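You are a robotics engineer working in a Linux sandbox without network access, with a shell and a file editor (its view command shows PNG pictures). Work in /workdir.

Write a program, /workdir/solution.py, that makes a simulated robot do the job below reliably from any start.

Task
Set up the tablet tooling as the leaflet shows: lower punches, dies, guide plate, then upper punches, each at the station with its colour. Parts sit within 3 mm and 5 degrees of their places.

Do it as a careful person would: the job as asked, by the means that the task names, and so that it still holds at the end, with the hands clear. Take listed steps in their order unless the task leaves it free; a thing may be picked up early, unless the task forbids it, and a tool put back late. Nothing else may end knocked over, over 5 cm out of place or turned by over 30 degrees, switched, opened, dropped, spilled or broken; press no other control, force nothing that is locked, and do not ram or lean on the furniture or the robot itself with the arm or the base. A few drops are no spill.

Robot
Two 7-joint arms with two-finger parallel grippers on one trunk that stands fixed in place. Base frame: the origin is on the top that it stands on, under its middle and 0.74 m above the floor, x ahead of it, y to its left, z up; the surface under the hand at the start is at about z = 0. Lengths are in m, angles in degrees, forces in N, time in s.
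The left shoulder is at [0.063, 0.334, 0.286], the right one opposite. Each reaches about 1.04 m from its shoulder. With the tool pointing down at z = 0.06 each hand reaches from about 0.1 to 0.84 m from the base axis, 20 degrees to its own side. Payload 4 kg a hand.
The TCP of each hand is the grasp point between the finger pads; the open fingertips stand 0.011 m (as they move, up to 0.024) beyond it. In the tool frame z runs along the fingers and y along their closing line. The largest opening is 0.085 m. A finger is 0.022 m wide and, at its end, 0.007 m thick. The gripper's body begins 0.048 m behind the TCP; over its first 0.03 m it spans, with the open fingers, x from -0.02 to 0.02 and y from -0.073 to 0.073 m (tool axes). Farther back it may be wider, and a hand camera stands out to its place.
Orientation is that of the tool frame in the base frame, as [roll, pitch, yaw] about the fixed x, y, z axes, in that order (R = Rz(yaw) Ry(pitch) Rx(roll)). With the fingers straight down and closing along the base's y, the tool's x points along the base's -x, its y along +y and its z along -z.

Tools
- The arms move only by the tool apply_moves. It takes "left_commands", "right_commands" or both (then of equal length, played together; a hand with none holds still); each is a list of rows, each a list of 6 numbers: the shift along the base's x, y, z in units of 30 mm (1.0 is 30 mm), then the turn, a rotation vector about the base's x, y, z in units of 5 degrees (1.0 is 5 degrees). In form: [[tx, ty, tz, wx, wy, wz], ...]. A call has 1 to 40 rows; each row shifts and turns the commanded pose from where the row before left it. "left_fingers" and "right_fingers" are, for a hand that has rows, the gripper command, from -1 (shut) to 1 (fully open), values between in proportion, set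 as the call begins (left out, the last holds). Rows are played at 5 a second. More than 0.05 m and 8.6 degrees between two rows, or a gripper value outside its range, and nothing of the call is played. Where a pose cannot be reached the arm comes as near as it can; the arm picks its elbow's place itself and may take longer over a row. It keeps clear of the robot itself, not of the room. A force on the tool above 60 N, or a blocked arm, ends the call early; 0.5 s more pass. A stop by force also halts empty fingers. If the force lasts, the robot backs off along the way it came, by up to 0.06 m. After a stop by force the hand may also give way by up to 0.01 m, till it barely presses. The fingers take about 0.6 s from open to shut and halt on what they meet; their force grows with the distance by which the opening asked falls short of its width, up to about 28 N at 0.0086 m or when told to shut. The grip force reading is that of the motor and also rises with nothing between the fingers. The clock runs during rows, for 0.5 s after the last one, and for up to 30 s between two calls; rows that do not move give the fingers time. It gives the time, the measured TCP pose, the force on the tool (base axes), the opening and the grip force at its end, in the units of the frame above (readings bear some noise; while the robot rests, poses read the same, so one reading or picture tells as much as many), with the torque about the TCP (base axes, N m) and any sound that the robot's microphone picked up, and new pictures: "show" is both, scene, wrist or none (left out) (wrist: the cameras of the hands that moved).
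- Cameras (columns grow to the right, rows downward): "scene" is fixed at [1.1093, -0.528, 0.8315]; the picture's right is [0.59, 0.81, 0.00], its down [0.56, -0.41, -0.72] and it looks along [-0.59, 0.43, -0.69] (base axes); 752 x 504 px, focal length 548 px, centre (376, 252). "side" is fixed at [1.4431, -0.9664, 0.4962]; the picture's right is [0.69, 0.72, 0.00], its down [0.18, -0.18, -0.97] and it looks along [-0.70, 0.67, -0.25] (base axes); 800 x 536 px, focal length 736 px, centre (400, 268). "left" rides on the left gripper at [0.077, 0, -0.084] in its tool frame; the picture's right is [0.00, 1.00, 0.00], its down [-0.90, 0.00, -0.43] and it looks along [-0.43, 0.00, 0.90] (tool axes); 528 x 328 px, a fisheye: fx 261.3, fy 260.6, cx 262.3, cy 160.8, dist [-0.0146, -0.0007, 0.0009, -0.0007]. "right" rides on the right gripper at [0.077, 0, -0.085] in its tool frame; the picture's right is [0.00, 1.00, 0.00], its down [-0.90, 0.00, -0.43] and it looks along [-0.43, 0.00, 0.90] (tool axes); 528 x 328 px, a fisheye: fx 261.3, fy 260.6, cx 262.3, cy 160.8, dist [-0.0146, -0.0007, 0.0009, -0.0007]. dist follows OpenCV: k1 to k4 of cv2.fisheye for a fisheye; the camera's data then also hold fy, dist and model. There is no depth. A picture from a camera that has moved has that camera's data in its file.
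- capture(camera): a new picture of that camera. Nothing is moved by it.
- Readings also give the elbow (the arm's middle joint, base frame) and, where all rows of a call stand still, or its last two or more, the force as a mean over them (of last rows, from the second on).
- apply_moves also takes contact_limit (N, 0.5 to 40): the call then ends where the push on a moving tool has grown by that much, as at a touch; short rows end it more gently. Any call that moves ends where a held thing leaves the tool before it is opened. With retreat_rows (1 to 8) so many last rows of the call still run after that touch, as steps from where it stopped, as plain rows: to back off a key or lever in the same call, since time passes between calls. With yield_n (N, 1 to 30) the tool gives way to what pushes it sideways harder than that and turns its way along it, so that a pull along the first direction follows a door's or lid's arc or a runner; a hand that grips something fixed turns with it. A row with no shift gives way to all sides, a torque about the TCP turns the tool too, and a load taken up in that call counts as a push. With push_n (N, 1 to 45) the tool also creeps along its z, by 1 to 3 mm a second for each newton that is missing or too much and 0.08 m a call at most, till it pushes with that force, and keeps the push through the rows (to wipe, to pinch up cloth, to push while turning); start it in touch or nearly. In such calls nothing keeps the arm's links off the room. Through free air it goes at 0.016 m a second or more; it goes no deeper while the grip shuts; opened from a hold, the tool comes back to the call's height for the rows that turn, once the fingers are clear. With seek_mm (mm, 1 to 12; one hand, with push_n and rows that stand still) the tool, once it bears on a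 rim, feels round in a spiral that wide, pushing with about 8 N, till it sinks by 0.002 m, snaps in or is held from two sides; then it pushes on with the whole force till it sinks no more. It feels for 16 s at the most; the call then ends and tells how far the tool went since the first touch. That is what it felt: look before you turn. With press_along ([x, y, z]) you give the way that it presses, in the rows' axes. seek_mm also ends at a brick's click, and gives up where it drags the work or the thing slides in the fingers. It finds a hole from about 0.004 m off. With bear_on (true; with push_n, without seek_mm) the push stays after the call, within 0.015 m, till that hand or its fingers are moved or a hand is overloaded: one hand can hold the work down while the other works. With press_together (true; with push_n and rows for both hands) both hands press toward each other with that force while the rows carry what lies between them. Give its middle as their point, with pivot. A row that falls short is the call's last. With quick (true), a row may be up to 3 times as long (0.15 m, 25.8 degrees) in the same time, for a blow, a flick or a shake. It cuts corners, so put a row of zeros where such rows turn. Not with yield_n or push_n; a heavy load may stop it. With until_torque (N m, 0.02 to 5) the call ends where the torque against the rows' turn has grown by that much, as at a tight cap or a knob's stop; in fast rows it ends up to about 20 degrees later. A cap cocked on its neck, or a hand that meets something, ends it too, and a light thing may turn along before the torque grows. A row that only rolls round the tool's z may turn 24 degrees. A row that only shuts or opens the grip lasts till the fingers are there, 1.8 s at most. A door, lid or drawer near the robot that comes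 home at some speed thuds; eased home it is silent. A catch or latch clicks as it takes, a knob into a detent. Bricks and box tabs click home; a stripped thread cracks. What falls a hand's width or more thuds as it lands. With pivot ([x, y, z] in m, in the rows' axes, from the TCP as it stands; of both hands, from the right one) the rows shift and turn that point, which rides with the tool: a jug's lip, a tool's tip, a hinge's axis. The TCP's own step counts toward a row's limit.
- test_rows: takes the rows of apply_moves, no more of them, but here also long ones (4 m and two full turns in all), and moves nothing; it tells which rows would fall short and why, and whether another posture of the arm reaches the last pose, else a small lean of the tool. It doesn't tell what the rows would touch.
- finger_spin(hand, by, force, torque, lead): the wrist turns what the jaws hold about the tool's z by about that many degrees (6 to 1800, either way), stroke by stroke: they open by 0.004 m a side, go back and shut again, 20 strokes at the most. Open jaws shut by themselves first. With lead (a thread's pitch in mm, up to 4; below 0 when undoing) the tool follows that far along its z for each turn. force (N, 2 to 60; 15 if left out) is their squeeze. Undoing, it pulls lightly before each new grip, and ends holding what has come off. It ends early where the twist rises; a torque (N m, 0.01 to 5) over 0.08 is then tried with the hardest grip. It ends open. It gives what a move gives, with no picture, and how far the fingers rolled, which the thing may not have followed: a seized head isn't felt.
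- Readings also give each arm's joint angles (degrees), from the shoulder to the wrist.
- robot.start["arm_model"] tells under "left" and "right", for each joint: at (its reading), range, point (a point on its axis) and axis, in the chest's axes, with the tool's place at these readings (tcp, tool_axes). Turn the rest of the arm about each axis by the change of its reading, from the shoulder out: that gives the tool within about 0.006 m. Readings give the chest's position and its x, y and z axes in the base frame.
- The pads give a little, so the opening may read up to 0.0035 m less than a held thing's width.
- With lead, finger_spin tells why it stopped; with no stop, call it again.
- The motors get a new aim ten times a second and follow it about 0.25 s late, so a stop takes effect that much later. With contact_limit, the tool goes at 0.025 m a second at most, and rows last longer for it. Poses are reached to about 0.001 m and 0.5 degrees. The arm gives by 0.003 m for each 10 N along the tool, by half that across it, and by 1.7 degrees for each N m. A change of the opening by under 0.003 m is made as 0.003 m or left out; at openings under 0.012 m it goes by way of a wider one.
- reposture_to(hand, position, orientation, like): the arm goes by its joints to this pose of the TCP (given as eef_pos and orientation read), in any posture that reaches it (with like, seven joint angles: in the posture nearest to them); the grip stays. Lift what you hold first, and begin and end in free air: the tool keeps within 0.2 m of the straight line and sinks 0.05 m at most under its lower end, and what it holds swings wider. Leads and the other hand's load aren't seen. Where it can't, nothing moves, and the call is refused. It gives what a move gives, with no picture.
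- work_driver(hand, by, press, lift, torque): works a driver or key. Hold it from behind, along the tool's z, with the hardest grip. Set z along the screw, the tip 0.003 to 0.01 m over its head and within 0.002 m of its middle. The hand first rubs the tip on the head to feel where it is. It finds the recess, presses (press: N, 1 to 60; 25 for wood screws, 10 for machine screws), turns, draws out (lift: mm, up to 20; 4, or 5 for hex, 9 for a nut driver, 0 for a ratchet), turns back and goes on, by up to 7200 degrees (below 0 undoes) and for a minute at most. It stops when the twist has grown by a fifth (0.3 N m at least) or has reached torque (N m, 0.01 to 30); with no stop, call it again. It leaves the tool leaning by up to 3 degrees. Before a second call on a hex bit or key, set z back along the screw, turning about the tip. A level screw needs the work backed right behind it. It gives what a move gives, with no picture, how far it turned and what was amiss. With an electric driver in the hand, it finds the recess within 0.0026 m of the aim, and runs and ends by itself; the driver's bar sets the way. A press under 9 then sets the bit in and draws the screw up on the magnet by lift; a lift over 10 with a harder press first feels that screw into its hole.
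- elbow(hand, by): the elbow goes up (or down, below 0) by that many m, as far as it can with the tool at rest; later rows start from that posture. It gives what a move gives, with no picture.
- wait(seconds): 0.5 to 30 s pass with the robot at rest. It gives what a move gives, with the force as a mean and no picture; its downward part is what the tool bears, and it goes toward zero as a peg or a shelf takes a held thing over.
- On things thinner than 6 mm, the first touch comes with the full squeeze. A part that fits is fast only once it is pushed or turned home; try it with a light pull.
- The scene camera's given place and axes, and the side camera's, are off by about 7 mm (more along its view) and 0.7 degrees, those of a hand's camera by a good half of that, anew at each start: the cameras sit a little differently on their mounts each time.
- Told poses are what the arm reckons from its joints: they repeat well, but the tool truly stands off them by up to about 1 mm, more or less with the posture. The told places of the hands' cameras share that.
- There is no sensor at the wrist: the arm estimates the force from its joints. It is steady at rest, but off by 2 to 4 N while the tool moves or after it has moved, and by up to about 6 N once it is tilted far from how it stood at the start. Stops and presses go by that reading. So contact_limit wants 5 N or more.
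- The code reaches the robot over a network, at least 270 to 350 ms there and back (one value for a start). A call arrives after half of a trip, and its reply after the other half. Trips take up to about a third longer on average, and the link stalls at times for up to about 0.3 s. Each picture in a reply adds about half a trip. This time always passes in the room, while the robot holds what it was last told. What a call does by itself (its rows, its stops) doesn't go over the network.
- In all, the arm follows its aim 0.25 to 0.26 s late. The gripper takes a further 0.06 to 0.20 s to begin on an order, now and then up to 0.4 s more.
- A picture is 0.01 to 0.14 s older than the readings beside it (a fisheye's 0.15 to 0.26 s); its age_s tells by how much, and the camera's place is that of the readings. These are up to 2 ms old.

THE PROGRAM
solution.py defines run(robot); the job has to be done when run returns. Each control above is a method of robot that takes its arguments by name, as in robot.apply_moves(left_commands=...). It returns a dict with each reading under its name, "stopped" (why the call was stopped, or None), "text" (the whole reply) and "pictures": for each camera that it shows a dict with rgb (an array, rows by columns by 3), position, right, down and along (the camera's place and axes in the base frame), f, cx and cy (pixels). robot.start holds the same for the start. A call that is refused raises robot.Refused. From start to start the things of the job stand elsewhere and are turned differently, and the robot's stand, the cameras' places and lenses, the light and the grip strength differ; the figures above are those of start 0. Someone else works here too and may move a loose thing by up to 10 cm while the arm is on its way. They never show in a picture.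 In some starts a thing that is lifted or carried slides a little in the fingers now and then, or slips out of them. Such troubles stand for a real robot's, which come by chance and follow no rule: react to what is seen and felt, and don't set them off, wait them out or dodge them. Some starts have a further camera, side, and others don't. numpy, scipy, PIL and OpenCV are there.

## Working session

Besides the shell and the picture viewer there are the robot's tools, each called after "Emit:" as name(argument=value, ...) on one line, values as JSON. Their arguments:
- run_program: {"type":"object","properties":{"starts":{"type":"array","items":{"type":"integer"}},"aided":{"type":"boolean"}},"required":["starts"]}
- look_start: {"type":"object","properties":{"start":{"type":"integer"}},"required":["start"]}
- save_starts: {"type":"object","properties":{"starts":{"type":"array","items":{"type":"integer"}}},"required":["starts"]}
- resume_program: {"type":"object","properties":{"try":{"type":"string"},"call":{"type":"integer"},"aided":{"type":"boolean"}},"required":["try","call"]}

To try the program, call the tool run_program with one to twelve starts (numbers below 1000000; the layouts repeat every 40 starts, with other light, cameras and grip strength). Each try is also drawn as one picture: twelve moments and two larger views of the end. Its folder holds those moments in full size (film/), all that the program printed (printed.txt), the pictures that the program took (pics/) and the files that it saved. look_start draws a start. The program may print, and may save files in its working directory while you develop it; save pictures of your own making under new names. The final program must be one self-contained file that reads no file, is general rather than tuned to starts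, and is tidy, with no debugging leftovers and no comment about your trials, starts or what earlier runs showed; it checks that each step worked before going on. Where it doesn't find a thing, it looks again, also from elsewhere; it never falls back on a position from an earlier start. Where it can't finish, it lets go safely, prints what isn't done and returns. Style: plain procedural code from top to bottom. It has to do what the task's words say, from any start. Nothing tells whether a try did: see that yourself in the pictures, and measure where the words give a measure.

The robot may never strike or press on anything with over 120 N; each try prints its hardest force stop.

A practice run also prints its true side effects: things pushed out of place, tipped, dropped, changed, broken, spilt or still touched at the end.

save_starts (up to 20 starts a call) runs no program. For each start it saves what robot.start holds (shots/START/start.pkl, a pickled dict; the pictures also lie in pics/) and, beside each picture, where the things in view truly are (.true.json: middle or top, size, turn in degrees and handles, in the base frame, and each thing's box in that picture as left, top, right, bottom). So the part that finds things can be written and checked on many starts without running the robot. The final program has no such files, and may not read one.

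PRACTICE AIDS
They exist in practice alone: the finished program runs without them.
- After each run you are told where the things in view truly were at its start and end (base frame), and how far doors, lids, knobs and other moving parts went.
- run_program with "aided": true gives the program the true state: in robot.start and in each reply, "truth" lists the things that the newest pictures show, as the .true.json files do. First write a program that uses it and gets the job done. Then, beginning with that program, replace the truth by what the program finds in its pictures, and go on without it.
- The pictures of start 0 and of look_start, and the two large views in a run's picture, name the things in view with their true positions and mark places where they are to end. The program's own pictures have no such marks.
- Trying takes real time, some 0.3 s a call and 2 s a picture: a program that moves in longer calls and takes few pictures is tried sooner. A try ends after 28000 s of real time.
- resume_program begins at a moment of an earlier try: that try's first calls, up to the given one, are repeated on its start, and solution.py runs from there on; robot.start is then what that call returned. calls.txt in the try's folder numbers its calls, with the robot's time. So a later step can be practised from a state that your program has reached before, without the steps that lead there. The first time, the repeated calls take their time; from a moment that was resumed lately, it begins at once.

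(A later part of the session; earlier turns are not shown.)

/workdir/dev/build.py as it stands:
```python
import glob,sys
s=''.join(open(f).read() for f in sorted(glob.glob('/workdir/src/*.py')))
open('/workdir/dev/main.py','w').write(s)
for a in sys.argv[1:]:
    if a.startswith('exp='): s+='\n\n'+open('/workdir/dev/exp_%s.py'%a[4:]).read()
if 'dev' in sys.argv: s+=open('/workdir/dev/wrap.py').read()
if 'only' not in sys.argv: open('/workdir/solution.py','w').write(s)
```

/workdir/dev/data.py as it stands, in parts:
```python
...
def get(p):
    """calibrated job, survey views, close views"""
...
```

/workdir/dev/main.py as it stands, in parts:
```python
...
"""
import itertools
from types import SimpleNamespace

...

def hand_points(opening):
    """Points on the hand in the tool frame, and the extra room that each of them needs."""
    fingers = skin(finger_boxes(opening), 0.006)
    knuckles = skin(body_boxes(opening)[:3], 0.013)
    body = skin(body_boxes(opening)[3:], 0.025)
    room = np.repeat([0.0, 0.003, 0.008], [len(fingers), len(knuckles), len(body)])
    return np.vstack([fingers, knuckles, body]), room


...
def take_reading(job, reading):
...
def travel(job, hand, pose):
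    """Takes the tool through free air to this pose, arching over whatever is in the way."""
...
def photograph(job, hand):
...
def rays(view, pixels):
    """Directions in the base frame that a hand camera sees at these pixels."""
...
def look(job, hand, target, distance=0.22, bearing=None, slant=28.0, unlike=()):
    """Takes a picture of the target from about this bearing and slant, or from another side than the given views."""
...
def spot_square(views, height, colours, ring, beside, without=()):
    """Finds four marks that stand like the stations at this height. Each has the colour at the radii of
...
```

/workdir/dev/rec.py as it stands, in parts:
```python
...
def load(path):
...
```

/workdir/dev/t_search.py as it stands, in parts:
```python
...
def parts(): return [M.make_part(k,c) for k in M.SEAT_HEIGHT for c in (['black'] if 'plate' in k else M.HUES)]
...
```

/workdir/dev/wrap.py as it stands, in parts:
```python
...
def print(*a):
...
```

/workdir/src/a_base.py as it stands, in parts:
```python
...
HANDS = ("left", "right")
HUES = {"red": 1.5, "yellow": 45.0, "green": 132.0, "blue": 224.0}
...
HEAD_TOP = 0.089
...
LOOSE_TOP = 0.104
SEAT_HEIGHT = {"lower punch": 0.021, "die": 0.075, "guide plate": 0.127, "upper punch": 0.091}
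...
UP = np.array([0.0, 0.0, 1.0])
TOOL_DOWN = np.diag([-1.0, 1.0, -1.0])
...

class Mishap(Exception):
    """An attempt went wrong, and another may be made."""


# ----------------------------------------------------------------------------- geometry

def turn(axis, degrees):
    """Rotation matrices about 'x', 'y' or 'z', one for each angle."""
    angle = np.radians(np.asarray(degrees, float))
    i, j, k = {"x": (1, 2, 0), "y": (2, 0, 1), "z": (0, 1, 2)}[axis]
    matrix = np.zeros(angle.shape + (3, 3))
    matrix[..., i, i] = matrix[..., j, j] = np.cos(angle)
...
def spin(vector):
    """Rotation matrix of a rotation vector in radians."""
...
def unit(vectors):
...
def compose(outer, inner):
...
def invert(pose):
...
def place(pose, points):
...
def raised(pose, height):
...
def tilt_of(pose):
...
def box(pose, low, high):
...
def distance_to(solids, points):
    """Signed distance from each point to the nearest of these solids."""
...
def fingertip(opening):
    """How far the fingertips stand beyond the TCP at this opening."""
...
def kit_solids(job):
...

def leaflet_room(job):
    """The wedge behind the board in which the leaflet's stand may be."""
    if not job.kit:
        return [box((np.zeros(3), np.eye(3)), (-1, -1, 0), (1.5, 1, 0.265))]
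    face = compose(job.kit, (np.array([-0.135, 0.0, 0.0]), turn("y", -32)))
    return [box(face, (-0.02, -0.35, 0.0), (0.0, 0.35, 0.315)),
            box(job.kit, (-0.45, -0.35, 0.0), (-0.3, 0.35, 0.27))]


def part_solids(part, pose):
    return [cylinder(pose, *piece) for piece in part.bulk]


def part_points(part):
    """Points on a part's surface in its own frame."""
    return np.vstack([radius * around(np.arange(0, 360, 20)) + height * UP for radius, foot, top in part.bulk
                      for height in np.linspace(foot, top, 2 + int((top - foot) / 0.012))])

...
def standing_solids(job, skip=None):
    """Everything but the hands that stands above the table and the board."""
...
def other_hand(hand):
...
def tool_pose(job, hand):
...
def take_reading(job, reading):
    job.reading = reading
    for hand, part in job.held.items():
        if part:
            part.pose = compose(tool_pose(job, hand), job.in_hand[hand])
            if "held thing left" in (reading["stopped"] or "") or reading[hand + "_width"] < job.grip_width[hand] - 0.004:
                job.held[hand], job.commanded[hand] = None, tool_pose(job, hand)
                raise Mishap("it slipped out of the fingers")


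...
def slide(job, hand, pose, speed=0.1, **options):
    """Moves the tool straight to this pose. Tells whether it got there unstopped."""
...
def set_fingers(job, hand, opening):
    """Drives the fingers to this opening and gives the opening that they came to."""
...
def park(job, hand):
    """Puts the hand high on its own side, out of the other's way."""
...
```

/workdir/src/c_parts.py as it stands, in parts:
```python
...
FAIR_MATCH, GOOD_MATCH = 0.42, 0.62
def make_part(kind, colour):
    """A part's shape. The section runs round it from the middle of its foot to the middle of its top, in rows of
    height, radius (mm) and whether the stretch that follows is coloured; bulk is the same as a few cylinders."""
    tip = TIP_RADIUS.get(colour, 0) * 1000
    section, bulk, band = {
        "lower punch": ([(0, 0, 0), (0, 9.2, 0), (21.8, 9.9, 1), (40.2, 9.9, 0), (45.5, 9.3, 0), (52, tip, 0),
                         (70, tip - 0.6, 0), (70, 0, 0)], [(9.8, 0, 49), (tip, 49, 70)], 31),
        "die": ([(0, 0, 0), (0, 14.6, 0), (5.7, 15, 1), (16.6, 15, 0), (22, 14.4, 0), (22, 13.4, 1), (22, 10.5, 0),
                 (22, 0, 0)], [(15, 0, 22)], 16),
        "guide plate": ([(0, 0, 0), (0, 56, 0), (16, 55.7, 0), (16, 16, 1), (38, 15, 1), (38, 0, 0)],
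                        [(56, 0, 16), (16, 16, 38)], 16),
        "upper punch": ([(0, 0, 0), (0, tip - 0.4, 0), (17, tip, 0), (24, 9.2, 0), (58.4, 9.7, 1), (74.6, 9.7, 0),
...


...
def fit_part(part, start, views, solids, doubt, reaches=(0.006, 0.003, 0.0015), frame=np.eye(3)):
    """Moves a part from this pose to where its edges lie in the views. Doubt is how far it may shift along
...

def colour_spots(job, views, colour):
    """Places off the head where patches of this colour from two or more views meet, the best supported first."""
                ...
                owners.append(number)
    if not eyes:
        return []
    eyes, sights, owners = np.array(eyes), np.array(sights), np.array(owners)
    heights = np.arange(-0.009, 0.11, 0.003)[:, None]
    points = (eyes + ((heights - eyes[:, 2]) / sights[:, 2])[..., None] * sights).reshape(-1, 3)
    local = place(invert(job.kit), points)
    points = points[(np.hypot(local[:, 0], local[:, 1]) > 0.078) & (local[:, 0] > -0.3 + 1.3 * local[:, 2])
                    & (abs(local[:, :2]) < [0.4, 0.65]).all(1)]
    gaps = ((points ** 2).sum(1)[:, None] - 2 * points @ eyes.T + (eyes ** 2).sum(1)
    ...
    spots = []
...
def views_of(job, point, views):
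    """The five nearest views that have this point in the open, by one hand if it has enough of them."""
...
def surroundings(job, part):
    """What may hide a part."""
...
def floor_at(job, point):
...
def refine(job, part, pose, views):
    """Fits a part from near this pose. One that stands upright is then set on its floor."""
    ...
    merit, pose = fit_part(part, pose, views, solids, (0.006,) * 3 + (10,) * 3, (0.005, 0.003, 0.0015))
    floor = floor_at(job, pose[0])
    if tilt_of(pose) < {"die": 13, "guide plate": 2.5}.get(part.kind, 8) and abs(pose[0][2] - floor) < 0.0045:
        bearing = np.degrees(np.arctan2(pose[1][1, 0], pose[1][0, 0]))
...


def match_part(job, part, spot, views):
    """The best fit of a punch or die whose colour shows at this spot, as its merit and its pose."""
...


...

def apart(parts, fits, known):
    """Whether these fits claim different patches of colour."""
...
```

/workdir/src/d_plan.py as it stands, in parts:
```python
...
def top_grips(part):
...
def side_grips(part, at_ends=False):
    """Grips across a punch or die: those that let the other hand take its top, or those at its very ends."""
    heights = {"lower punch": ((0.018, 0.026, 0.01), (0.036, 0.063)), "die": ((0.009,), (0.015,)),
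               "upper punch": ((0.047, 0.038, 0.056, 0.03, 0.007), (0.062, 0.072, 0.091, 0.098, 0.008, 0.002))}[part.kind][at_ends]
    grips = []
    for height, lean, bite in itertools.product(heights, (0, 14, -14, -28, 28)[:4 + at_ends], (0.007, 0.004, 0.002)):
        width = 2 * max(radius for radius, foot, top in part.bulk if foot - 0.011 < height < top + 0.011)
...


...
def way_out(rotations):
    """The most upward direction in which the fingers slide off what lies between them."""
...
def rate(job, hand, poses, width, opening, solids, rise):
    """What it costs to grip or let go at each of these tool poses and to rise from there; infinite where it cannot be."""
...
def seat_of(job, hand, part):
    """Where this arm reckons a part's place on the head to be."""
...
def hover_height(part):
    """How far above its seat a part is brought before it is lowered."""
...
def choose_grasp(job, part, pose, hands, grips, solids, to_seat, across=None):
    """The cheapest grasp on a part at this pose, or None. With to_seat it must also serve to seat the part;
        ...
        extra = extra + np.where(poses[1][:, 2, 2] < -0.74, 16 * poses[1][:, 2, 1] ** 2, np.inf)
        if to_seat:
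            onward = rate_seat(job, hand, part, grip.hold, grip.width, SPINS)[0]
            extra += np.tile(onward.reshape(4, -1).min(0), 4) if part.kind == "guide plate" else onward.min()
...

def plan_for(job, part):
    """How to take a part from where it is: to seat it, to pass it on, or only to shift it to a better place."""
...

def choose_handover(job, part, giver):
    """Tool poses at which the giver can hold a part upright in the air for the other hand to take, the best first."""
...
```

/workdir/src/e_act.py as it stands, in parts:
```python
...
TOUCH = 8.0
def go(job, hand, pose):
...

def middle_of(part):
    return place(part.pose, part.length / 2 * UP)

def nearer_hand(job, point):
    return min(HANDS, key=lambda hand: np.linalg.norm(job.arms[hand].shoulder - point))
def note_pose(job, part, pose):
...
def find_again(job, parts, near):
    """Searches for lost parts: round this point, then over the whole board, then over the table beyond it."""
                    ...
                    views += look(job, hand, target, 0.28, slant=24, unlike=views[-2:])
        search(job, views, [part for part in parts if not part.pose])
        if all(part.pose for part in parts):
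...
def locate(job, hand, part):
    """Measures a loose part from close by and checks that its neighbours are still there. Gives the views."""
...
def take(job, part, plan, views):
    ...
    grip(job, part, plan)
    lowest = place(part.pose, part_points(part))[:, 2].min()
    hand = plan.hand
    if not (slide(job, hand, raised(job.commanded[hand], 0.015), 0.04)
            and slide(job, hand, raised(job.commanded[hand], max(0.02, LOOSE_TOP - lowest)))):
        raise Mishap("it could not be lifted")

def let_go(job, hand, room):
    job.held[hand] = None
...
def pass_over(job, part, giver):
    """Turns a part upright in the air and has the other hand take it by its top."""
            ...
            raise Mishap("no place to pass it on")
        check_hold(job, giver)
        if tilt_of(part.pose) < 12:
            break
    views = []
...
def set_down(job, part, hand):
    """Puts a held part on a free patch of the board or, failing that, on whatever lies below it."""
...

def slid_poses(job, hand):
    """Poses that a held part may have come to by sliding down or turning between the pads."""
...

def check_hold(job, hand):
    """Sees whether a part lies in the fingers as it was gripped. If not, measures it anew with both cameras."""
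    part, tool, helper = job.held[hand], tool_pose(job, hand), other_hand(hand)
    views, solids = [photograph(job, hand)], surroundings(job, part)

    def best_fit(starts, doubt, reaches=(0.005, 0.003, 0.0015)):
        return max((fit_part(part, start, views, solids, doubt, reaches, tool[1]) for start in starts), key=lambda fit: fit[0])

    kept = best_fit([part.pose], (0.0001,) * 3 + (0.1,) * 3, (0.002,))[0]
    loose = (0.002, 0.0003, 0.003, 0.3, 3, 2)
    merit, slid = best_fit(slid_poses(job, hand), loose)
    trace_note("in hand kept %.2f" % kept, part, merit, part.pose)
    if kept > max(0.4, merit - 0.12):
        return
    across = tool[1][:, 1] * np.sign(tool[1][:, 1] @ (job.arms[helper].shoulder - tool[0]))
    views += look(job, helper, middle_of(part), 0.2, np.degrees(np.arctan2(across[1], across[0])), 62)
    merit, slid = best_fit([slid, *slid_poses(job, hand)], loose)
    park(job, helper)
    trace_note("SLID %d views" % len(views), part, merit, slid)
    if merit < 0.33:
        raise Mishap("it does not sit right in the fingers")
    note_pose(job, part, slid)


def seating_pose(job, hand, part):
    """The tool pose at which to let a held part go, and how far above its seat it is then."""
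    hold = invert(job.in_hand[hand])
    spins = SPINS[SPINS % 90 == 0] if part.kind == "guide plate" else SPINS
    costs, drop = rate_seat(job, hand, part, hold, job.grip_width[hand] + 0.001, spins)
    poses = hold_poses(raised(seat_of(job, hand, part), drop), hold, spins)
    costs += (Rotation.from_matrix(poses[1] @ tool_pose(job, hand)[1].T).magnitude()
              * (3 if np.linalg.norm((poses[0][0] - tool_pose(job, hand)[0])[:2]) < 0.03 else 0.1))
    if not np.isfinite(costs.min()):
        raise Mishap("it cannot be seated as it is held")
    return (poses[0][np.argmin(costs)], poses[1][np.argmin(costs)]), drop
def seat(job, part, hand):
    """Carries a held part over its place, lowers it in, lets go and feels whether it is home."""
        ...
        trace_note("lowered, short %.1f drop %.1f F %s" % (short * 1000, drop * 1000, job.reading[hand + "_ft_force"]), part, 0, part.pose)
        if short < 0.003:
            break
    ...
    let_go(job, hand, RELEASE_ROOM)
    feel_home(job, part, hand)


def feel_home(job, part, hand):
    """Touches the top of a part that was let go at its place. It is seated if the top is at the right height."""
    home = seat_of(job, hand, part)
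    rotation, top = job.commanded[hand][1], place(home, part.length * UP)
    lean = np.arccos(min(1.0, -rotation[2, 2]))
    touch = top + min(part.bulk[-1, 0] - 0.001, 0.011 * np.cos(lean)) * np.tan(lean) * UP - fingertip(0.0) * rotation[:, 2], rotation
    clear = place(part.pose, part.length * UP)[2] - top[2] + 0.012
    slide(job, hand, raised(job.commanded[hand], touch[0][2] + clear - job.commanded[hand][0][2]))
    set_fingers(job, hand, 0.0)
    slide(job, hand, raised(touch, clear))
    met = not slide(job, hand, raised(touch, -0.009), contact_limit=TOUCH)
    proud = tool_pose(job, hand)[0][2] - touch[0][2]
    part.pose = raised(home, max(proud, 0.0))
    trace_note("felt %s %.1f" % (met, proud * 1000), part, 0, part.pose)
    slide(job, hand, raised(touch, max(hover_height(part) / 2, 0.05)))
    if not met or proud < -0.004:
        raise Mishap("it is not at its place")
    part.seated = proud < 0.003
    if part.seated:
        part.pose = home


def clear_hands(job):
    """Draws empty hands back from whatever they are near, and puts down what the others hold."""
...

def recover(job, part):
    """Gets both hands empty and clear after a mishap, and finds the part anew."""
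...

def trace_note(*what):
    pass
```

```bash
cd /workdir && python3 - <<'E'
import sys; sys.path.insert(0,'dev')
from rec import *
R=load('runs/011_start0'); p=R[-1][2]['pictures']['right']['rgb'][...,::-1]
cv2.imwrite('v/s.png',cv2.resize(p[60:260,130:400],None,fx=3,fy=3,interpolation=cv2.INTER_CUBIC))
E
```

```text
(no output)
```

View /workdir/v/s.png

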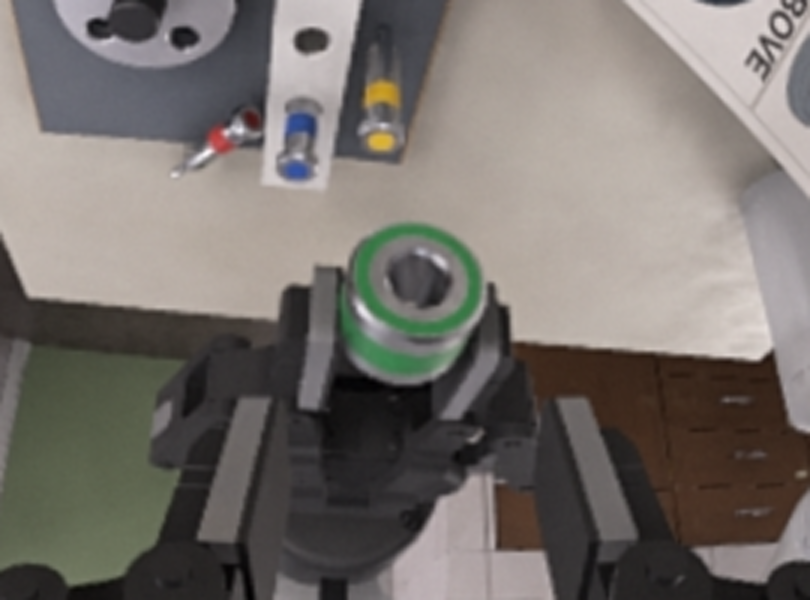

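```bash
cd /workdir
python3 - <<'E'
def sub(f,a,b):
    s=open(f).read(); assert s.count(a)==1,(f,a,s.count(a)); open(f,'w').write(s.replace(a,b))
def between(f,a,b,new):
    s=open(f).read(); i=s.index(a); j=s.index(b,i) if b else len(s); open(f,'w').write(s[:i]+new+s[j:])
B='src/a_base.py'
between(B,'def leaflet_room','def part_solids','''def leaflet_room(job):
    """The wedge behind the board in which the leaflet's stand may be. It ends behind any part that is seen there."""
    if not job.kit:
        return [box((np.zeros(3), np.eye(3)), (-1, -1, 0), (1.5, 1, 0.265))]
    middles = [place(invert(job.kit), middle_of(part)) for part in job.parts if part.pose]
    solids = [box(job.kit, (-0.45, -0.35, 0.0), (-0.3, 0.35, 0.27))]
    for y in np.arange(-0.3, 0.31, 0.1):
        foot = min([-0.135] + [at[0] - 0.035 for at in middles if abs(at[1] - y) < 0.14 and at[2] < 0.06])
        solids.append(box(compose(job.kit, (np.array([foot, y, 0.0]), turn("y", -32))), (-0.02, -0.05, 0.0), (0.0, 0.05, 0.315)))
    return solids


def middle_of(part):
    return place(part.pose, part.length / 2 * UP)


''')
C='src/c_parts.py'
sub(C,'''        "die": ([(0, 0, 0), (0, 14.6, 0), (5.7, 15, 1), (16.6, 15, 0), (22, 14.4, 0), (22, 13.4, 1), (22, 10.5, 0),
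                 (22, 0, 0)], [(15, 0, 22)], 16),''','''        "die": ([(0, 0, 0), (0, 10.5, 1), (0, 13.4, 0), (0, 14.6, 0), (5.7, 15, 1), (16.6, 15, 0), (22, 14.4, 0),
                 (22, 13.4, 1), (22, 10.5, 0), (22, 0, 0)], [(15, 0, 22)], 13),''')
between(C,'def colour_spots','    if not eyes:','''def colour_spots(job, views, colour, on_head):
    """Places where patches of this colour from two or more views meet, the best supported first."""
    eyes, sights, owners = [], [], []
    for number, view in enumerate(views):
        mask = (view.maps[colour] > (0.55 if colour == "black" else 0.2)).astype(np.uint8)
        if colour == "black":
            mask = cv2.morphologyEx(mask, cv2.MORPH_OPEN, cv2.getStructuringElement(cv2.MORPH_ELLIPSE, (19, 19)))
        _, _, stats, middles = cv2.connectedComponentsWithStats(cv2.morphologyEx(mask, cv2.MORPH_CLOSE, np.ones((5, 5))))
        for sight in rays(view, middles[1:][(stats[1:, 4] > 8) & (stats[1:, 2:4].max(1) < 130)]):
            if sight[2] < -0.3:
                eyes.append(view.camera[0])
                sights.append(sight)
                owners.append(number)
''')
sub(C,'np.arange(-0.009, 0.11, 0.003)[:, None]','np.arange(-0.009, 0.2 if on_head else 0.11, 0.003)[:, None]')
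sub(C,'''    points = points[(np.hypot(local[:, 0], local[:, 1]) > 0.078) & (local[:, 0] > -0.3 + 1.3 * local[:, 2])
                    & (abs(local[:, :2]) < [0.4, 0.65]).all(1)]''','''    off_head = np.hypot(local[:, 0], local[:, 1]) > 0.078
    points = points[np.where(off_head, local[:, 2] < 0.11, on_head & (local[:, 2] > HEAD_TOP + 0.006))
                    & (local[:, 0] > -0.3 + 1.3 * local[:, 2]) & (abs(local[:, :2]) < [0.45, 0.75]).all(1)]''')
sub(C,'''    floor = floor_at(job, pose[0])
    if tilt_of''','''    if part.kind == "die" and tilt_of(pose) > 90:
        pose = compose(pose, (part.length * UP, turn("x", 180)))
    floor = floor_at(job, pose[0])
    if tilt_of''')
between(C,'def match_part','def apart','''def best_match(job, part, poses, views):
    """The best fit of a part from any of these rough poses, as its merit and its pose."""
    solids = kit_solids(job)
    rough = [fit_part(part, pose, views[:3], solids, (0.006,) * 3 + (8,) * 3, (0.006,)) for pose in poses]
    rough.sort(key=lambda fit: -fit[0])
    return max((refine(job, part, pose, views) for _, pose in rough[:3]), key=lambda fit: fit[0], default=(0.0, None))


def resting_poses(job, part, spot):
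    """Rough poses of a punch or die that stands or lies on the board or table with its colour at this spot."""
    floor, poses = floor_at(job, spot), []
    if -0.03 < spot[2] - floor - part.band[2] < (0.04 if part.kind == "upper punch" else 0.02):
        poses.append((spot * [1, 1, 0] + floor * UP, np.eye(3)))
    if spot[2] < 0.045:
        spot = np.maximum(spot, [-9, -9, 0.015 if part.kind == "die" else floor + 0.008])
        for tilt, step in ((30, 60), (90, 30)) if part.kind == "die" else ((90, 18),):
            poses += [(spot - rotation @ part.band, rotation)
                      for rotation in turn("z", np.arange(0, 360, step)) @ turn("y", tilt)]
    return poses


def tumbled_poses(part, spot):
    """Rough poses of a part that has come to rest anyhow, with its colour at this spot."""
    tilts = {"guide plate": (0, 16, 34), "die": (0, 30, 60, 90)}.get(part.kind, (0, 22, 45, 68, 90, 112, 135, 180))
    rotations = [turn("z", bearing) @ turn("y", tilt) @ turn("z", roll - bearing) for tilt in tilts
                 for bearing in np.linspace(0, 360, 1 + int(14 * np.sin(np.radians(tilt))), endpoint=False)
                 for roll in ((0, 22, 45, 68) if part.kind == "guide plate" else (0,))]
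    colour = 0.03 * UP if part.kind == "guide plate" else part.band
    return [(spot - 0.003 * UP - rotation @ colour, rotation) for rotation in rotations]


def search(job, views, parts, tumbled=False):
    """Looks for these parts anywhere in the views, and notes the poses of those that are found."""
    for part in parts:
        part.pose = None
    for colour in [*HUES, "black"]:
        wanted = [part for part in parts if part.colour == colour]
        known = [place(part.pose, part.band) for part in job.parts if part.colour == colour and part.pose]
        fits = [[(0.0, None)] for _ in wanted]
        chosen = []
        for number, spot, poses in leads(job, views, wanted, tumbled) if wanted else ():
            near = views_of(job, spot, views)
            if len(near) < 2 or any(np.linalg.norm(spot - band) < 0.018 for band in known):
                continue
            merit, pose = best_match(job, wanted[number], poses, near)
            fits[number] += [(merit, pose)] if merit > FAIR_MATCH else []
            chosen = max((choice for choice in itertools.product(*fits) if apart(wanted, choice, known)),
                         key=lambda choice: sum(merit for merit, _ in choice))
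            if number == len(wanted) - 1 and all(merit > GOOD_MATCH for merit, _ in chosen):
                break
        for part, (merit, pose) in zip(wanted, chosen):
            part.pose, part.merit = pose, merit


def leads(job, views, parts, tumbled):
    """Spots at which one of these parts of a colour may be, with its number and its rough poses; the likely ones first."""
    if parts[0].kind == "guide plate":
        match, middle, bearing, _ = spot_square(views, 0.024, ["black"], [(0, 0.008)], [(0.012, 0.017)], kit_solids(job))
        if match > 0.15:
            yield 0, middle, [(middle - parts[0].band, turn("z", bearing))]
    else:
        for spot, (number, part) in itertools.product(colour_spots(job, views, parts[0].colour, False), enumerate(parts)):
            yield number, spot, resting_poses(job, part, spot)
    if tumbled:
        for spot, (number, part) in itertools.product(colour_spots(job, views, parts[0].colour, True)[:5], enumerate(parts)):
            yield number, spot, tumbled_poses(part, spot)


''')
P='src/d_plan.py'
sub(P,'''heights = {"lower punch": ((0.018, 0.026, 0.01), (0.036, 0.063)), "die": ((0.009,), (0.015,)),''','''heights = {"lower punch": ((0.018, 0.026, 0.01), (0.028, 0.038, 0.01, 0.063)), "die": ((0.009, 0.004), (0.011,)),''')
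sub(P,'(0, 14, -14, -28, 28)[:4 + at_ends]','(0, 14, -14, -28, 28, 52)[:6 if at_ends else 4]')
sub(P,'''        if to_seat:
            onward''','''        if to_seat and np.isfinite(extra).any():
            onward''')
between(P,'def plan_for','def choose_handover','''def choose_push(job, part, solids):
    """A stroke of the shut fingers against an end of a lying part that takes it to where there is more room, or None."""
    best = SimpleNamespace(cost=np.inf)
    axis, floor = unit(part.pose[1][:, 2] * [1, 1, 0]), floor_at(job, middle_of(part))
    points = place(part.pose, part_points(part))
    rotations = np.array([turn("z", yaw) @ turn("y", lean) @ TOOL_DOWN for yaw in range(0, 360, 90) for lean in (0, 12, -12)])
    for length, end, veer in itertools.product((0.05, 0.08, 0.11, 0.14), (0, 1), (0, 18, -18)):
        way = turn("z", veer) @ axis * (1 - 2 * end)
        room = distance_to(solids, middle_of(part)[None] + length * way)[0]
        swept = distance_to(solids, points + np.linspace(0, length, 8)[:, None, None] * way).min()
        base = 15 * length + abs(veer) / 18 + (1 - end) + 150 * max(0.0, 0.035 - room)
        if room < 0.02 or swept < min(0.0, distance_to(solids, points).min()) - 0.002 or base > best.cost:
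            continue
        turned = turn("z", np.degrees(np.arctan2(way[1], way[0]))) @ rotations
        for hand, aside, height in itertools.product(HANDS, (0, 0.005, -0.005), (0.005, 0.009)):
            tips = place(part.pose, end * part.length * UP) * [1, 1, 0] + aside * np.cross(UP, way) + (floor + height) * UP
            tools = tips - fingertip(0.0) * turned[..., 2]
            costs = base + 100 * (abs(aside) + height) + 0.2 * (np.arange(len(turned)) % 3 > 0) + np.max(
                [rate(job, hand, (tools + along * way, turned), 0.0, 0.0, solids + own, 0.12)
                 for along, own in ((-0.028, part_solids(part, part.pose)), (length / 3, []), (length - 0.012, []))], axis=0)
            k = np.argmin(costs)
            if costs[k] < best.cost:
                best = SimpleNamespace(cost=costs[k], hand=hand,
                                       stroke=[(tools[k] + along * way, turned[k]) for along in (-0.028, length - 0.012)])
    return best if np.isfinite(best.cost) else None


def plan_for(job, part):
    """What to do with a part where it is: seat it, pass it on, or only shift or push it to a better place."""
    solids, tilt = standing_solids(job, part), tilt_of(part.pose)
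    plans = []
    for purpose, trouble in (("seat", 0), ("pass", 10), ("shift", 15), ("push", 15)):
        if any(plan.cost < trouble + 2 for plan in plans) or purpose in ("pass", "push") and (tilt < 20 or part.kind == "guide plate"):
            continue
        if purpose == "push":
            plan = choose_push(job, part, solids)
        else:
            grips = top_grips(part) if purpose == "seat" or tilt < 20 or part.kind == "guide plate" else side_grips(part, purpose == "shift")
            plan = choose_grasp(job, part, part.pose, HANDS, grips, solids, purpose == "seat")
        if plan:
            plan.purpose, plan.cost = purpose, plan.cost + trouble
            plans.append(plan)
    return min(plans, key=lambda plan: plan.cost, default=None)


''')
A='src/e_act.py'
between(A,'def middle_of','def nearer_hand','')
sub(A,'search(job, views, [part for part in parts if not part.pose])','search(job, views, [part for part in parts if not part.pose], tumbled=True)')
sub(A,'''    lowest = place(part.pose, part_points(part))[:, 2].min()
    hand = plan.hand
''','''    hand, lowest = plan.hand, place(part.pose, part_points(part))[:, 2].min()
    on_head = np.linalg.norm((middle_of(part) - job.kit[0])[:2]) < 0.075
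    clear = SEAT_HEIGHT[part.kind] + hover_height(part) if on_head else LOOSE_TOP
''')
sub(A,'max(0.02, LOOSE_TOP - lowest)','max(0.02, clear - lowest)')
sub(A,'''def let_go(''','''def push(job, plan):
    """Pushes a part along with the shut fingers."""
    hand, (start, end) = plan.hand, plan.stroke
    set_fingers(job, hand, 0.0)
    go(job, hand, raised(start, LOOSE_TOP + 0.01))
    if not (slide(job, hand, raised(start, 0.05)) and slide(job, hand, start, contact_limit=TOUCH)):
        raise Mishap("the fingers met something on the way down")
    slide(job, hand, end, contact_limit=TOUCH + 4)
    slide(job, hand, (job.commanded[hand][0] + 0.006 * unit(start[0] - end[0]), end[1]))
    slide(job, hand, raised(job.commanded[hand], LOOSE_TOP + 0.01))


def let_go(''')
between(A,'def slid_poses','def seating_pose','''def check_hold(job, hand):
    """Sees how far a part has slid down between the fingers. If it has turned too, measures it anew with both
    cameras. Tells whether it was unturned."""
    part, tool, helper = job.held[hand], tool_pose(job, hand), other_hand(hand)
    views, solids = [photograph(job, hand)], surroundings(job, part)
    closing, upward = tool[1][:, 1], way_out(tool[1])
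    frame = np.column_stack([np.cross(closing, upward), closing, upward])
    pinch = place(tool, (fingertip(job.grip_width[hand]) - 0.008) * UP)

    def best_fit(angles, doubt):
        starts = [(pinch + pivoted @ (part.pose[0] - pinch) - sunk * upward, pivoted @ part.pose[1])
                  for pivoted in (spin(np.radians(angle) * closing) for angle in angles) for sunk in (0.0, 0.006, 0.012)]
        return max((fit_part(part, start, views, solids, doubt, frame=frame) for start in starts), key=lambda fit: fit[0])

    unturned, sunken = best_fit([0], (0.00003, 0.0005, 0.003, 0.02, 0.02, 0.02))
    turned = (0, -10, 10, -22, 22, -36, 36), (0.002, 0.0003, 0.003, 0.3, 3, 2)
    merit, pose = best_fit(*turned)
    sunken = part.pose[0] + upward * ((sunken[0] - part.pose[0]) @ upward), part.pose[1]
    trace_note("in hand kept %.2f" % unturned, part, merit, sunken)
    if unturned > max(0.4, merit - 0.12):
        note_pose(job, part, sunken)
        return True
    side = closing * np.sign(closing @ (job.arms[helper].shoulder - tool[0]))
    views += look(job, helper, middle_of(part), 0.22, np.degrees(np.arctan2(side[1], side[0])), 62)
    merit, pose = best_fit(*turned)
    park(job, helper)
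    trace_note("SLID %d views" % len(views), part, merit, pose)
    if merit < 0.33:
        raise Mishap("it does not sit right in the fingers")
    note_pose(job, part, pose)
    return False


''')
sub(A,'''        check_hold(job, giver)
        if tilt_of(part.pose) < 12:
            break''','''        if check_hold(job, giver) or tilt_of(part.pose) < 8:
            break''')
sub(A,'if short < 0.003:','if short < 0.0045:')
between(A,'def feel_home','def clear_hands','''def feel_home(job, part, hand):
    """Touches the top of a part that has left the fingers at its place. It is seated if the top is at the right height."""
    home = seat_of(job, hand, part)
    rotation, top = job.commanded[hand][1], place(home, part.length * UP)
    lean = np.arccos(min(1.0, -rotation[2, 2]))
    edge = min(part.bulk[-1, 0] - 0.001, 0.011 * np.cos(lean)) * np.tan(lean)
    touch = top + edge * UP - fingertip(0.0) * rotation[:, 2], rotation
    clear = place(part.pose, part.length * UP)[2] - top[2] + 0.012
    slide(job, hand, raised(job.commanded[hand], touch[0][2] + clear - job.commanded[hand][0][2]))
    set_fingers(job, hand, 0.0)
    slide(job, hand, raised(touch, clear))
    met = not slide(job, hand, raised(touch, -0.009), contact_limit=TOUCH)
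    proud = tool_pose(job, hand)[0][2] - touch[0][2]
    part.pose = raised(home, max(proud, 0.0))
    trace_note("felt %s %.1f" % (met, proud * 1000), part, 0, part.pose)
    slide(job, hand, raised(touch, max(hover_height(part) / 2, 0.05, proud + 0.02)))
    part.seated = met and abs(proud) < 0.003
    if part.seated:
        part.pose = home
    return part.seated


''')
sub(A,'''    feel_home(job, part, hand)


''','''    if not feel_home(job, part, hand):
        raise Mishap("it is not home")


''')
between(A,'def recover','def trace_note','''def recover(job, part, mishap):
    """Gets both hands empty and clear after a mishap, and finds the part anew unless it has dropped into its place."""
    if isinstance(mishap, Slip):
        home = seat_of(job, mishap.hand, part)
        if np.linalg.norm((part.pose[0] - home[0])[:2]) < 0.004 and feel_home(job, part, mishap.hand):
            return
    try:
        clear_hands(job)
    except Slip as slip:
        return recover(job, part, slip)
    find_again(job, [part], middle_of(part) if part.pose else None)


def install(job, part, plan):
    """One attempt to bring a part from where it is to its seat, or at least to a better place."""
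    views = locate(job, plan.hand, part)
    hand, plan = plan.hand, plan_for(job, part)
    if not plan:
        raise Mishap("there is no room to grip it")
    if plan.hand != hand:
        views = locate(job, plan.hand, part)
    trace_note("plan %s %s %.1f" % (plan.purpose, plan.hand, plan.cost), part, 0, part.pose)
    if plan.purpose == "push":
        push(job, plan)
        return find_again(job, [part], plan.stroke[1][0])
    take(job, part, plan, views)
    if plan.purpose == "shift":
        set_down(job, part, plan.hand)
        find_again(job, [part], middle_of(part))
    elif plan.purpose == "pass":
        pass_over(job, part, plan.hand)
        seat(job, part, other_hand(plan.hand))
    else:
        seat(job, part, plan.hand)


''')
sub(B,'''class Mishap(Exception):
    """An attempt went wrong, and another may be made."""
''','''class Mishap(Exception):
    """An attempt went wrong, and another may be made."""


class Slip(Mishap):
    """A part has left this hand's fingers."""

    def __init__(self, hand):
        super().__init__("it slipped out of the fingers")
        self.hand = hand
''')
sub(B,'raise Mishap("it slipped out of the fingers")','raise Slip(hand)')
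sub('src/z_run.py','recover(job, part)','recover(job, part, mishap)')
E
python3 dev/build.py dev; cat dev/t_search.py; cd dev;  (python3 t_plan.py 1 4 7 11 18 21 23  > /tmp/a.txt 2>&1 & python3 t_plan.py 27 29 30 33 34 36 37  > /tmp/b.txt 2>&1; wait; cat /tmp/a.txt /tmp/b.txt)
```

```text
from data import *
import time
def parts(): return [M.make_part(k,c) for k in M.SEAT_HEIGHT for c in (['black'] if 'plate' in k else M.HUES)]
if __name__=='__main__':
  for p in sys.argv[1:]:
    job,S,C,T=get(p); job.parts=parts(); t0=time.time(); M.search(job,S,job.parts); out=[]
    for q in job.parts:
        t=T[q.name]
        if not q.pose: out.append(q.name+' MISSING'); continue
        e=(M.place(q.pose,q.length/2*M.UP)-t['centre'])*1e3; dt=M.tilt_of(q.pose)-t['tilt']
        out.append('%.2f'%q.merit+('' if np.linalg.norm(e)<2 and abs(dt)<2.5 and t['tilt']<45 else '(%s t%d %s %.0f)'%(q.name,t['tilt'],np.round(e,1),dt)))
    print(p[-8:],'%.0fs'%(time.time()-t0),*out,flush=True)
    pickle.dump({q.name:q.pose for q in job.parts},open(p+'/poses.pkl','wb'))
Traceback (most recent call last):
  File "/workdir/dev/t_plan.py", line 34, in <module>
    R=q.pose[1]@p.hold[1]; c=p.cost%10 if p.purpose!='seat' else p.cost
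                ^^^^^^
AttributeError: 'types.SimpleNamespace' object has no attribute 'hold'
27 21s rl:seat r 3.3 t22 h57 r22 | gl:seat r 4.0 t30 h57 r22 | ru:pass l 5.1 t17 h30 r22
29 17s gl:pass r 0.4 t0 h18 r22 | ru:shift l 6.3 t0 h72 r22
30 11s ru:pass l 2.8 t3 h7 r22
33 8s gl:pass r 0.3 t0 h18 r22 | ru:pass l 2.5 t3 h7 r22
34 28s ru:shift l 7.8 t5 h98 r22
36 14s yl:seat l 3.2 t22 h57 r22 | yu:pass l 1.2 t8 h38 r22 | ru:pass l 4.0 t3 h7 r22
Traceback (most recent call last):
  File "/workdir/dev/t_plan.py", line 34, in <module>
    R=q.pose[1]@p.hold[1]; c=p.cost%10 if p.purpose!='seat' else p.cost
                ^^^^^^
AttributeError: 'types.SimpleNamespace' object has no attribute 'hold'
```

```bash
cd /workdir/dev && python3 - <<'E'
s=open('t_plan.py').read()
s=s.replace("            else:\n                R=","            elif p.purpose=='push': out.append('%s push %s %.1f %s'%(q.name,p.hand,p.cost,[M.place(M.invert(job.kit),M.place(t,.024*M.UP))*1e3 for t in p.stroke]))\n            else:\n                R=")
open('t_plan.py','w').write(s)
E
cat > exp_drop.py <<'E'
_take=take
_rng=np.random.default_rng()
def take(job,part,plan,views):
    _take(job,part,plan,views)
    if part.attempts>1 or plan.purpose!='seat' or _rng.random()>(0.7 if part.kind=='guide plate' else 0.3): return
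    hand=plan.hand; now=job.commanded[hand]; seat=raised(seat_of(job,hand,part),hover_height(part))
    f=_rng.uniform(0.15,0.95); way=seat[0]-part.pose[0]
    pose=now[0]+way*[f,f,min(1,1.4*f)]+0.01*UP, spin(np.r_[_rng.normal(size=2)*0.17,0])@now[1]
    if not travel(job,hand,pose): return
    job.held[hand]=None; v=unit(way*[1,1,0])*_rng.uniform(0.3,1.0)
    take_reading(job,job.robot.apply_moves(**{hand+'_commands':[[v[0],v[1],0.1,0,0,0]]*3+[[0.]*6],hand+'_fingers':0.3}))
    job.commanded[hand]=tool_pose(job,hand)
    print('TESTDROP',part.name,'f=%.2f'%f,np.round(place(invert(job.kit),part.pose[0])*1e3))
    raise Slip(hand)
E
(python3 t_plan.py 1 4 7 11  > /tmp/a.txt 2>&1 & python3 t_plan.py 37 18 21 23  > /tmp/b.txt 2>&1; wait; cat /tmp/a.txt /tmp/b.txt); (python3 t_search.py ../runs/008_start{0,2,4}* > /tmp/a.txt 2>&1 & python3 t_search.py ../runs/007*  > /tmp/b.txt 2>&1; wait; cat /tmp/a.txt /tmp/b.txt); ls ../runs
```

```text
1 50s red upper punch push left 18.6 [array([-99.61, 249.89,  14.23]), array([-99.61, 345.89,  14.23])]
4 11s ru:pass l 5.0 t36 h55 r14
7 15s gl:seat r 3.1 t22 h57 r22 | ru:pass r 3.4 t6 h30 r22
11 16s ru:pass r 5.7 t23 h6 r22
37 59s red upper punch push left 19.2 [array([-84.39, 394.7 ,  14.24]), array([-100.35,  330.66,   14.24])]
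18 26s ru:shift l 7.5 t0 h98 r22
21 27s yu:pass l 0.2 t3 h47 r22 | ru:shift l 8.0 t10 h98 r22
23 21s gl:pass r 0.3 t0 h18 r22 | rl:pass r 1.6 t14 h17 r22 | ru:shift l 7.2 t0 h91 r22
Traceback (most recent call last):
  File "/workdir/dev/t_search.py", line 6, in <module>
    job,S,C,T=get(p); job.parts=parts(); t0=time.time(); M.search(job,S,job.parts); out=[]
              ~~~^^^
  File "/workdir/dev/data.py", line 9, in get
    R=load(p); job,V=views_of(M,R)
  File "/workdir/dev/rec.py", line 4, in load
    with open(path+'/rec.pkl','rb') as f:
         ~~~~^^^^^^^^^^^^^^^^^^^^^^
FileNotFoundError: [Errno 2] No such file or directory: '../runs/008_start0*/rec.pkl'
7_start0 31s 0.74(red lower punch t90 [-1.7  0.2  0.7] 2) 0.71 0.59 0.67 0.73 0.65(yellow die t31 [-1.   1.8 -1. ] 3) 0.75 0.75 0.68 0.62(red upper punch t87 [-0.3 -0.7 -1.9] -1) 0.71 0.71 0.71
7_start7 41s 0.72 0.69 0.67 0.71 0.76 0.74 0.83 0.82 0.72 0.58(red upper punch t87 [-0.7 -2.4 -2.1] -0) 0.71 0.71 0.73
003_start0
004_start0
005_start0
006_start0
007_start0
007_start7
008_start1
008_start2
008_start20
008_start21
008_start22
008_start23
008_start31
008_start36
008_start39
008_start9
009_start0
009_start12
010_start1
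010_start11
010_start18
010_start21
010_start33
010_start37
011_start0
```

```bash
cd /workdir && python3 - <<'E'
def sub(f,a,b):
    s=open(f).read(); assert s.count(a)==1,(f,a,s.count(a)); open(f,'w').write(s.replace(a,b))
P='src/d_plan.py'
sub(P,'abs(veer) / 18 + (1 - end)','abs(veer) / 9 + (1 - end)')
sub(P,'''            tips = place(part.pose, end''','''            if base + 100 * (abs(aside) + height) + 0.8 > best.cost:
                continue
            tips = place(part.pose, end''')
B='src/a_base.py'
sub(B,'import itertools\n','import functools\nimport itertools\n')
sub(B,'def hand_points(opening)','@functools.cache\ndef hand_points(opening)')
E
python3 dev/build.py dev exp=drop; cp dev/main.py dev/main_012.py; cd dev; (python3 t_plan.py 1  > /tmp/a.txt 2>&1 & python3 t_plan.py 37  > /tmp/b.txt 2>&1; wait; cat /tmp/a.txt /tmp/b.txt); (python3 t_search.py ../runs/008_start{1,2,20,21,22} > /tmp/a.txt 2>&1 & python3 t_search.py ../runs/008_start{23,31,36,39,9}  > /tmp/b.txt 2>&1; wait; cat /tmp/a.txt /tmp/b.txt)
```

```text
1 38s red upper punch push left 19.6 [array([-99.61, 249.89,  14.23]), array([-99.61, 345.89,  14.23])]
37 43s red upper punch push left 20.5 [array([-79.54, 393.49,  18.24]), array([-95.5 , 329.45,  18.24])]
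8_start1 32s 0.65 0.67 0.55 0.63 0.77 0.64 0.75 0.79 0.68 0.56(red upper punch t87 [-0.2 -0.8 -0.7] 1) 0.67 0.72 0.70
8_start2 32s 0.74 0.74 0.57 0.71 0.80 0.73 0.77 0.79 0.81 0.80(red upper punch t97 [ 0.7 -0.7 -0.9] 0) 0.72 0.70 0.75
_start20 35s 0.70 0.70 0.66 0.73(blue lower punch t90 [-0.3 -0.5  0.7] 1) 0.82 0.79 0.82 0.83 0.71 0.73(red upper punch t95 [ 0.2 -1.4 -0.9] 1) 0.71 0.80 0.72
_start21 49s 0.68 0.73 0.68 0.70 0.75 0.72 0.80 0.78 0.71 0.59(red upper punch t87 [-1.6  0.5  0.2] 1) 0.56(yellow upper punch t87 [-2.   0.1  0.5] 2) 0.74 0.70
_start22 38s 0.64 0.67(yellow lower punch t90 [-0.  -0.4  1.3] -1) 0.56 0.64 0.75 0.63 0.77 0.75 0.70 0.75(red upper punch t98 [-0.1 -1.1  0.3] 0) 0.68 0.66 0.64
_start23 44s 0.67(red lower punch t90 [-2.1 -1.1  0.4] 4) 0.64 0.60(green lower punch t90 [-2.2 -1.1  0.5] 5) 0.59 0.68 0.69 0.70 0.72 0.65 0.69(red upper punch t90 [ 0.1 -1.   0.2] 1) 0.68 0.68 0.74
_start31 28s 0.74 0.72 0.75 0.72(blue lower punch t90 [-0.7 -0.7 -0.1] 2) 0.84 0.75 0.82 0.82 0.70 0.76 0.67 0.71 0.71
_start36 36s 0.70 0.68 0.64 0.70 0.77 0.65 0.74 0.78 0.69 0.72(red upper punch t87 [-0.2 -0.2  0.3] 1) 0.72(yellow upper punch t98 [ 0.7 -0.2  0.4] 1) 0.74 0.75
_start39 49s 0.67 0.61 0.61 0.67 0.77 0.72 0.74 0.78 0.79 0.71 0.73 0.70 0.72
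8_start9 36s 0.71 0.66 0.65(green lower punch t90 [ 0.1 -1.4  0.1] 2) 0.71(blue lower punch t90 [ 0.4 -1.6  0.1] 1) 0.79 0.75 0.82 0.80 0.60 0.64(red upper punch t87 [ 0.3 -0.7 -0.9] -1) 0.74 0.62 0.68
```

```bash
cd /workdir && sed -i 's|abs(veer) / 9 + (1 - end)|abs(veer) / 6 + (1 - end)|' src/d_plan.py && python3 dev/build.py dev exp=drop; cp dev/main.py dev/main_012.py; cd dev; (python3 t_plan.py 1  > /tmp/a.txt 2>&1 & python3 t_plan.py 37  > /tmp/b.txt 2>&1; wait; cat /tmp/a.txt /tmp/b.txt)
```

```text
1 35s red upper punch push left 20.6 [array([-99.61, 249.89,  14.23]), array([-99.61, 345.89,  14.23])]
37 40s ru:pass l 1.1 t23 h7 r8
```

```bash
cd /workdir && python3 - <<'E'
def sub(f,a,b):
    s=open(f).read(); assert s.count(a)==1,(f,a,s.count(a)); open(f,'w').write(s.replace(a,b))
P='src/d_plan.py'
sub(P,'''    for purpose, trouble in (("seat", 0), ("pass", 10), ("shift", 15), ("push", 15)):''','''    for purpose, trouble, weight in (("seat", 0, 1), ("pass", 10, 1), ("shift", 15, 1), ("push", 18, 0.2)):''')
sub(P,'purpose, plan.cost + trouble','purpose, trouble + weight * plan.cost')
E
python3 dev/build.py dev exp=drop; cp dev/main.py dev/main_012.py
```

```text
(no output)
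```

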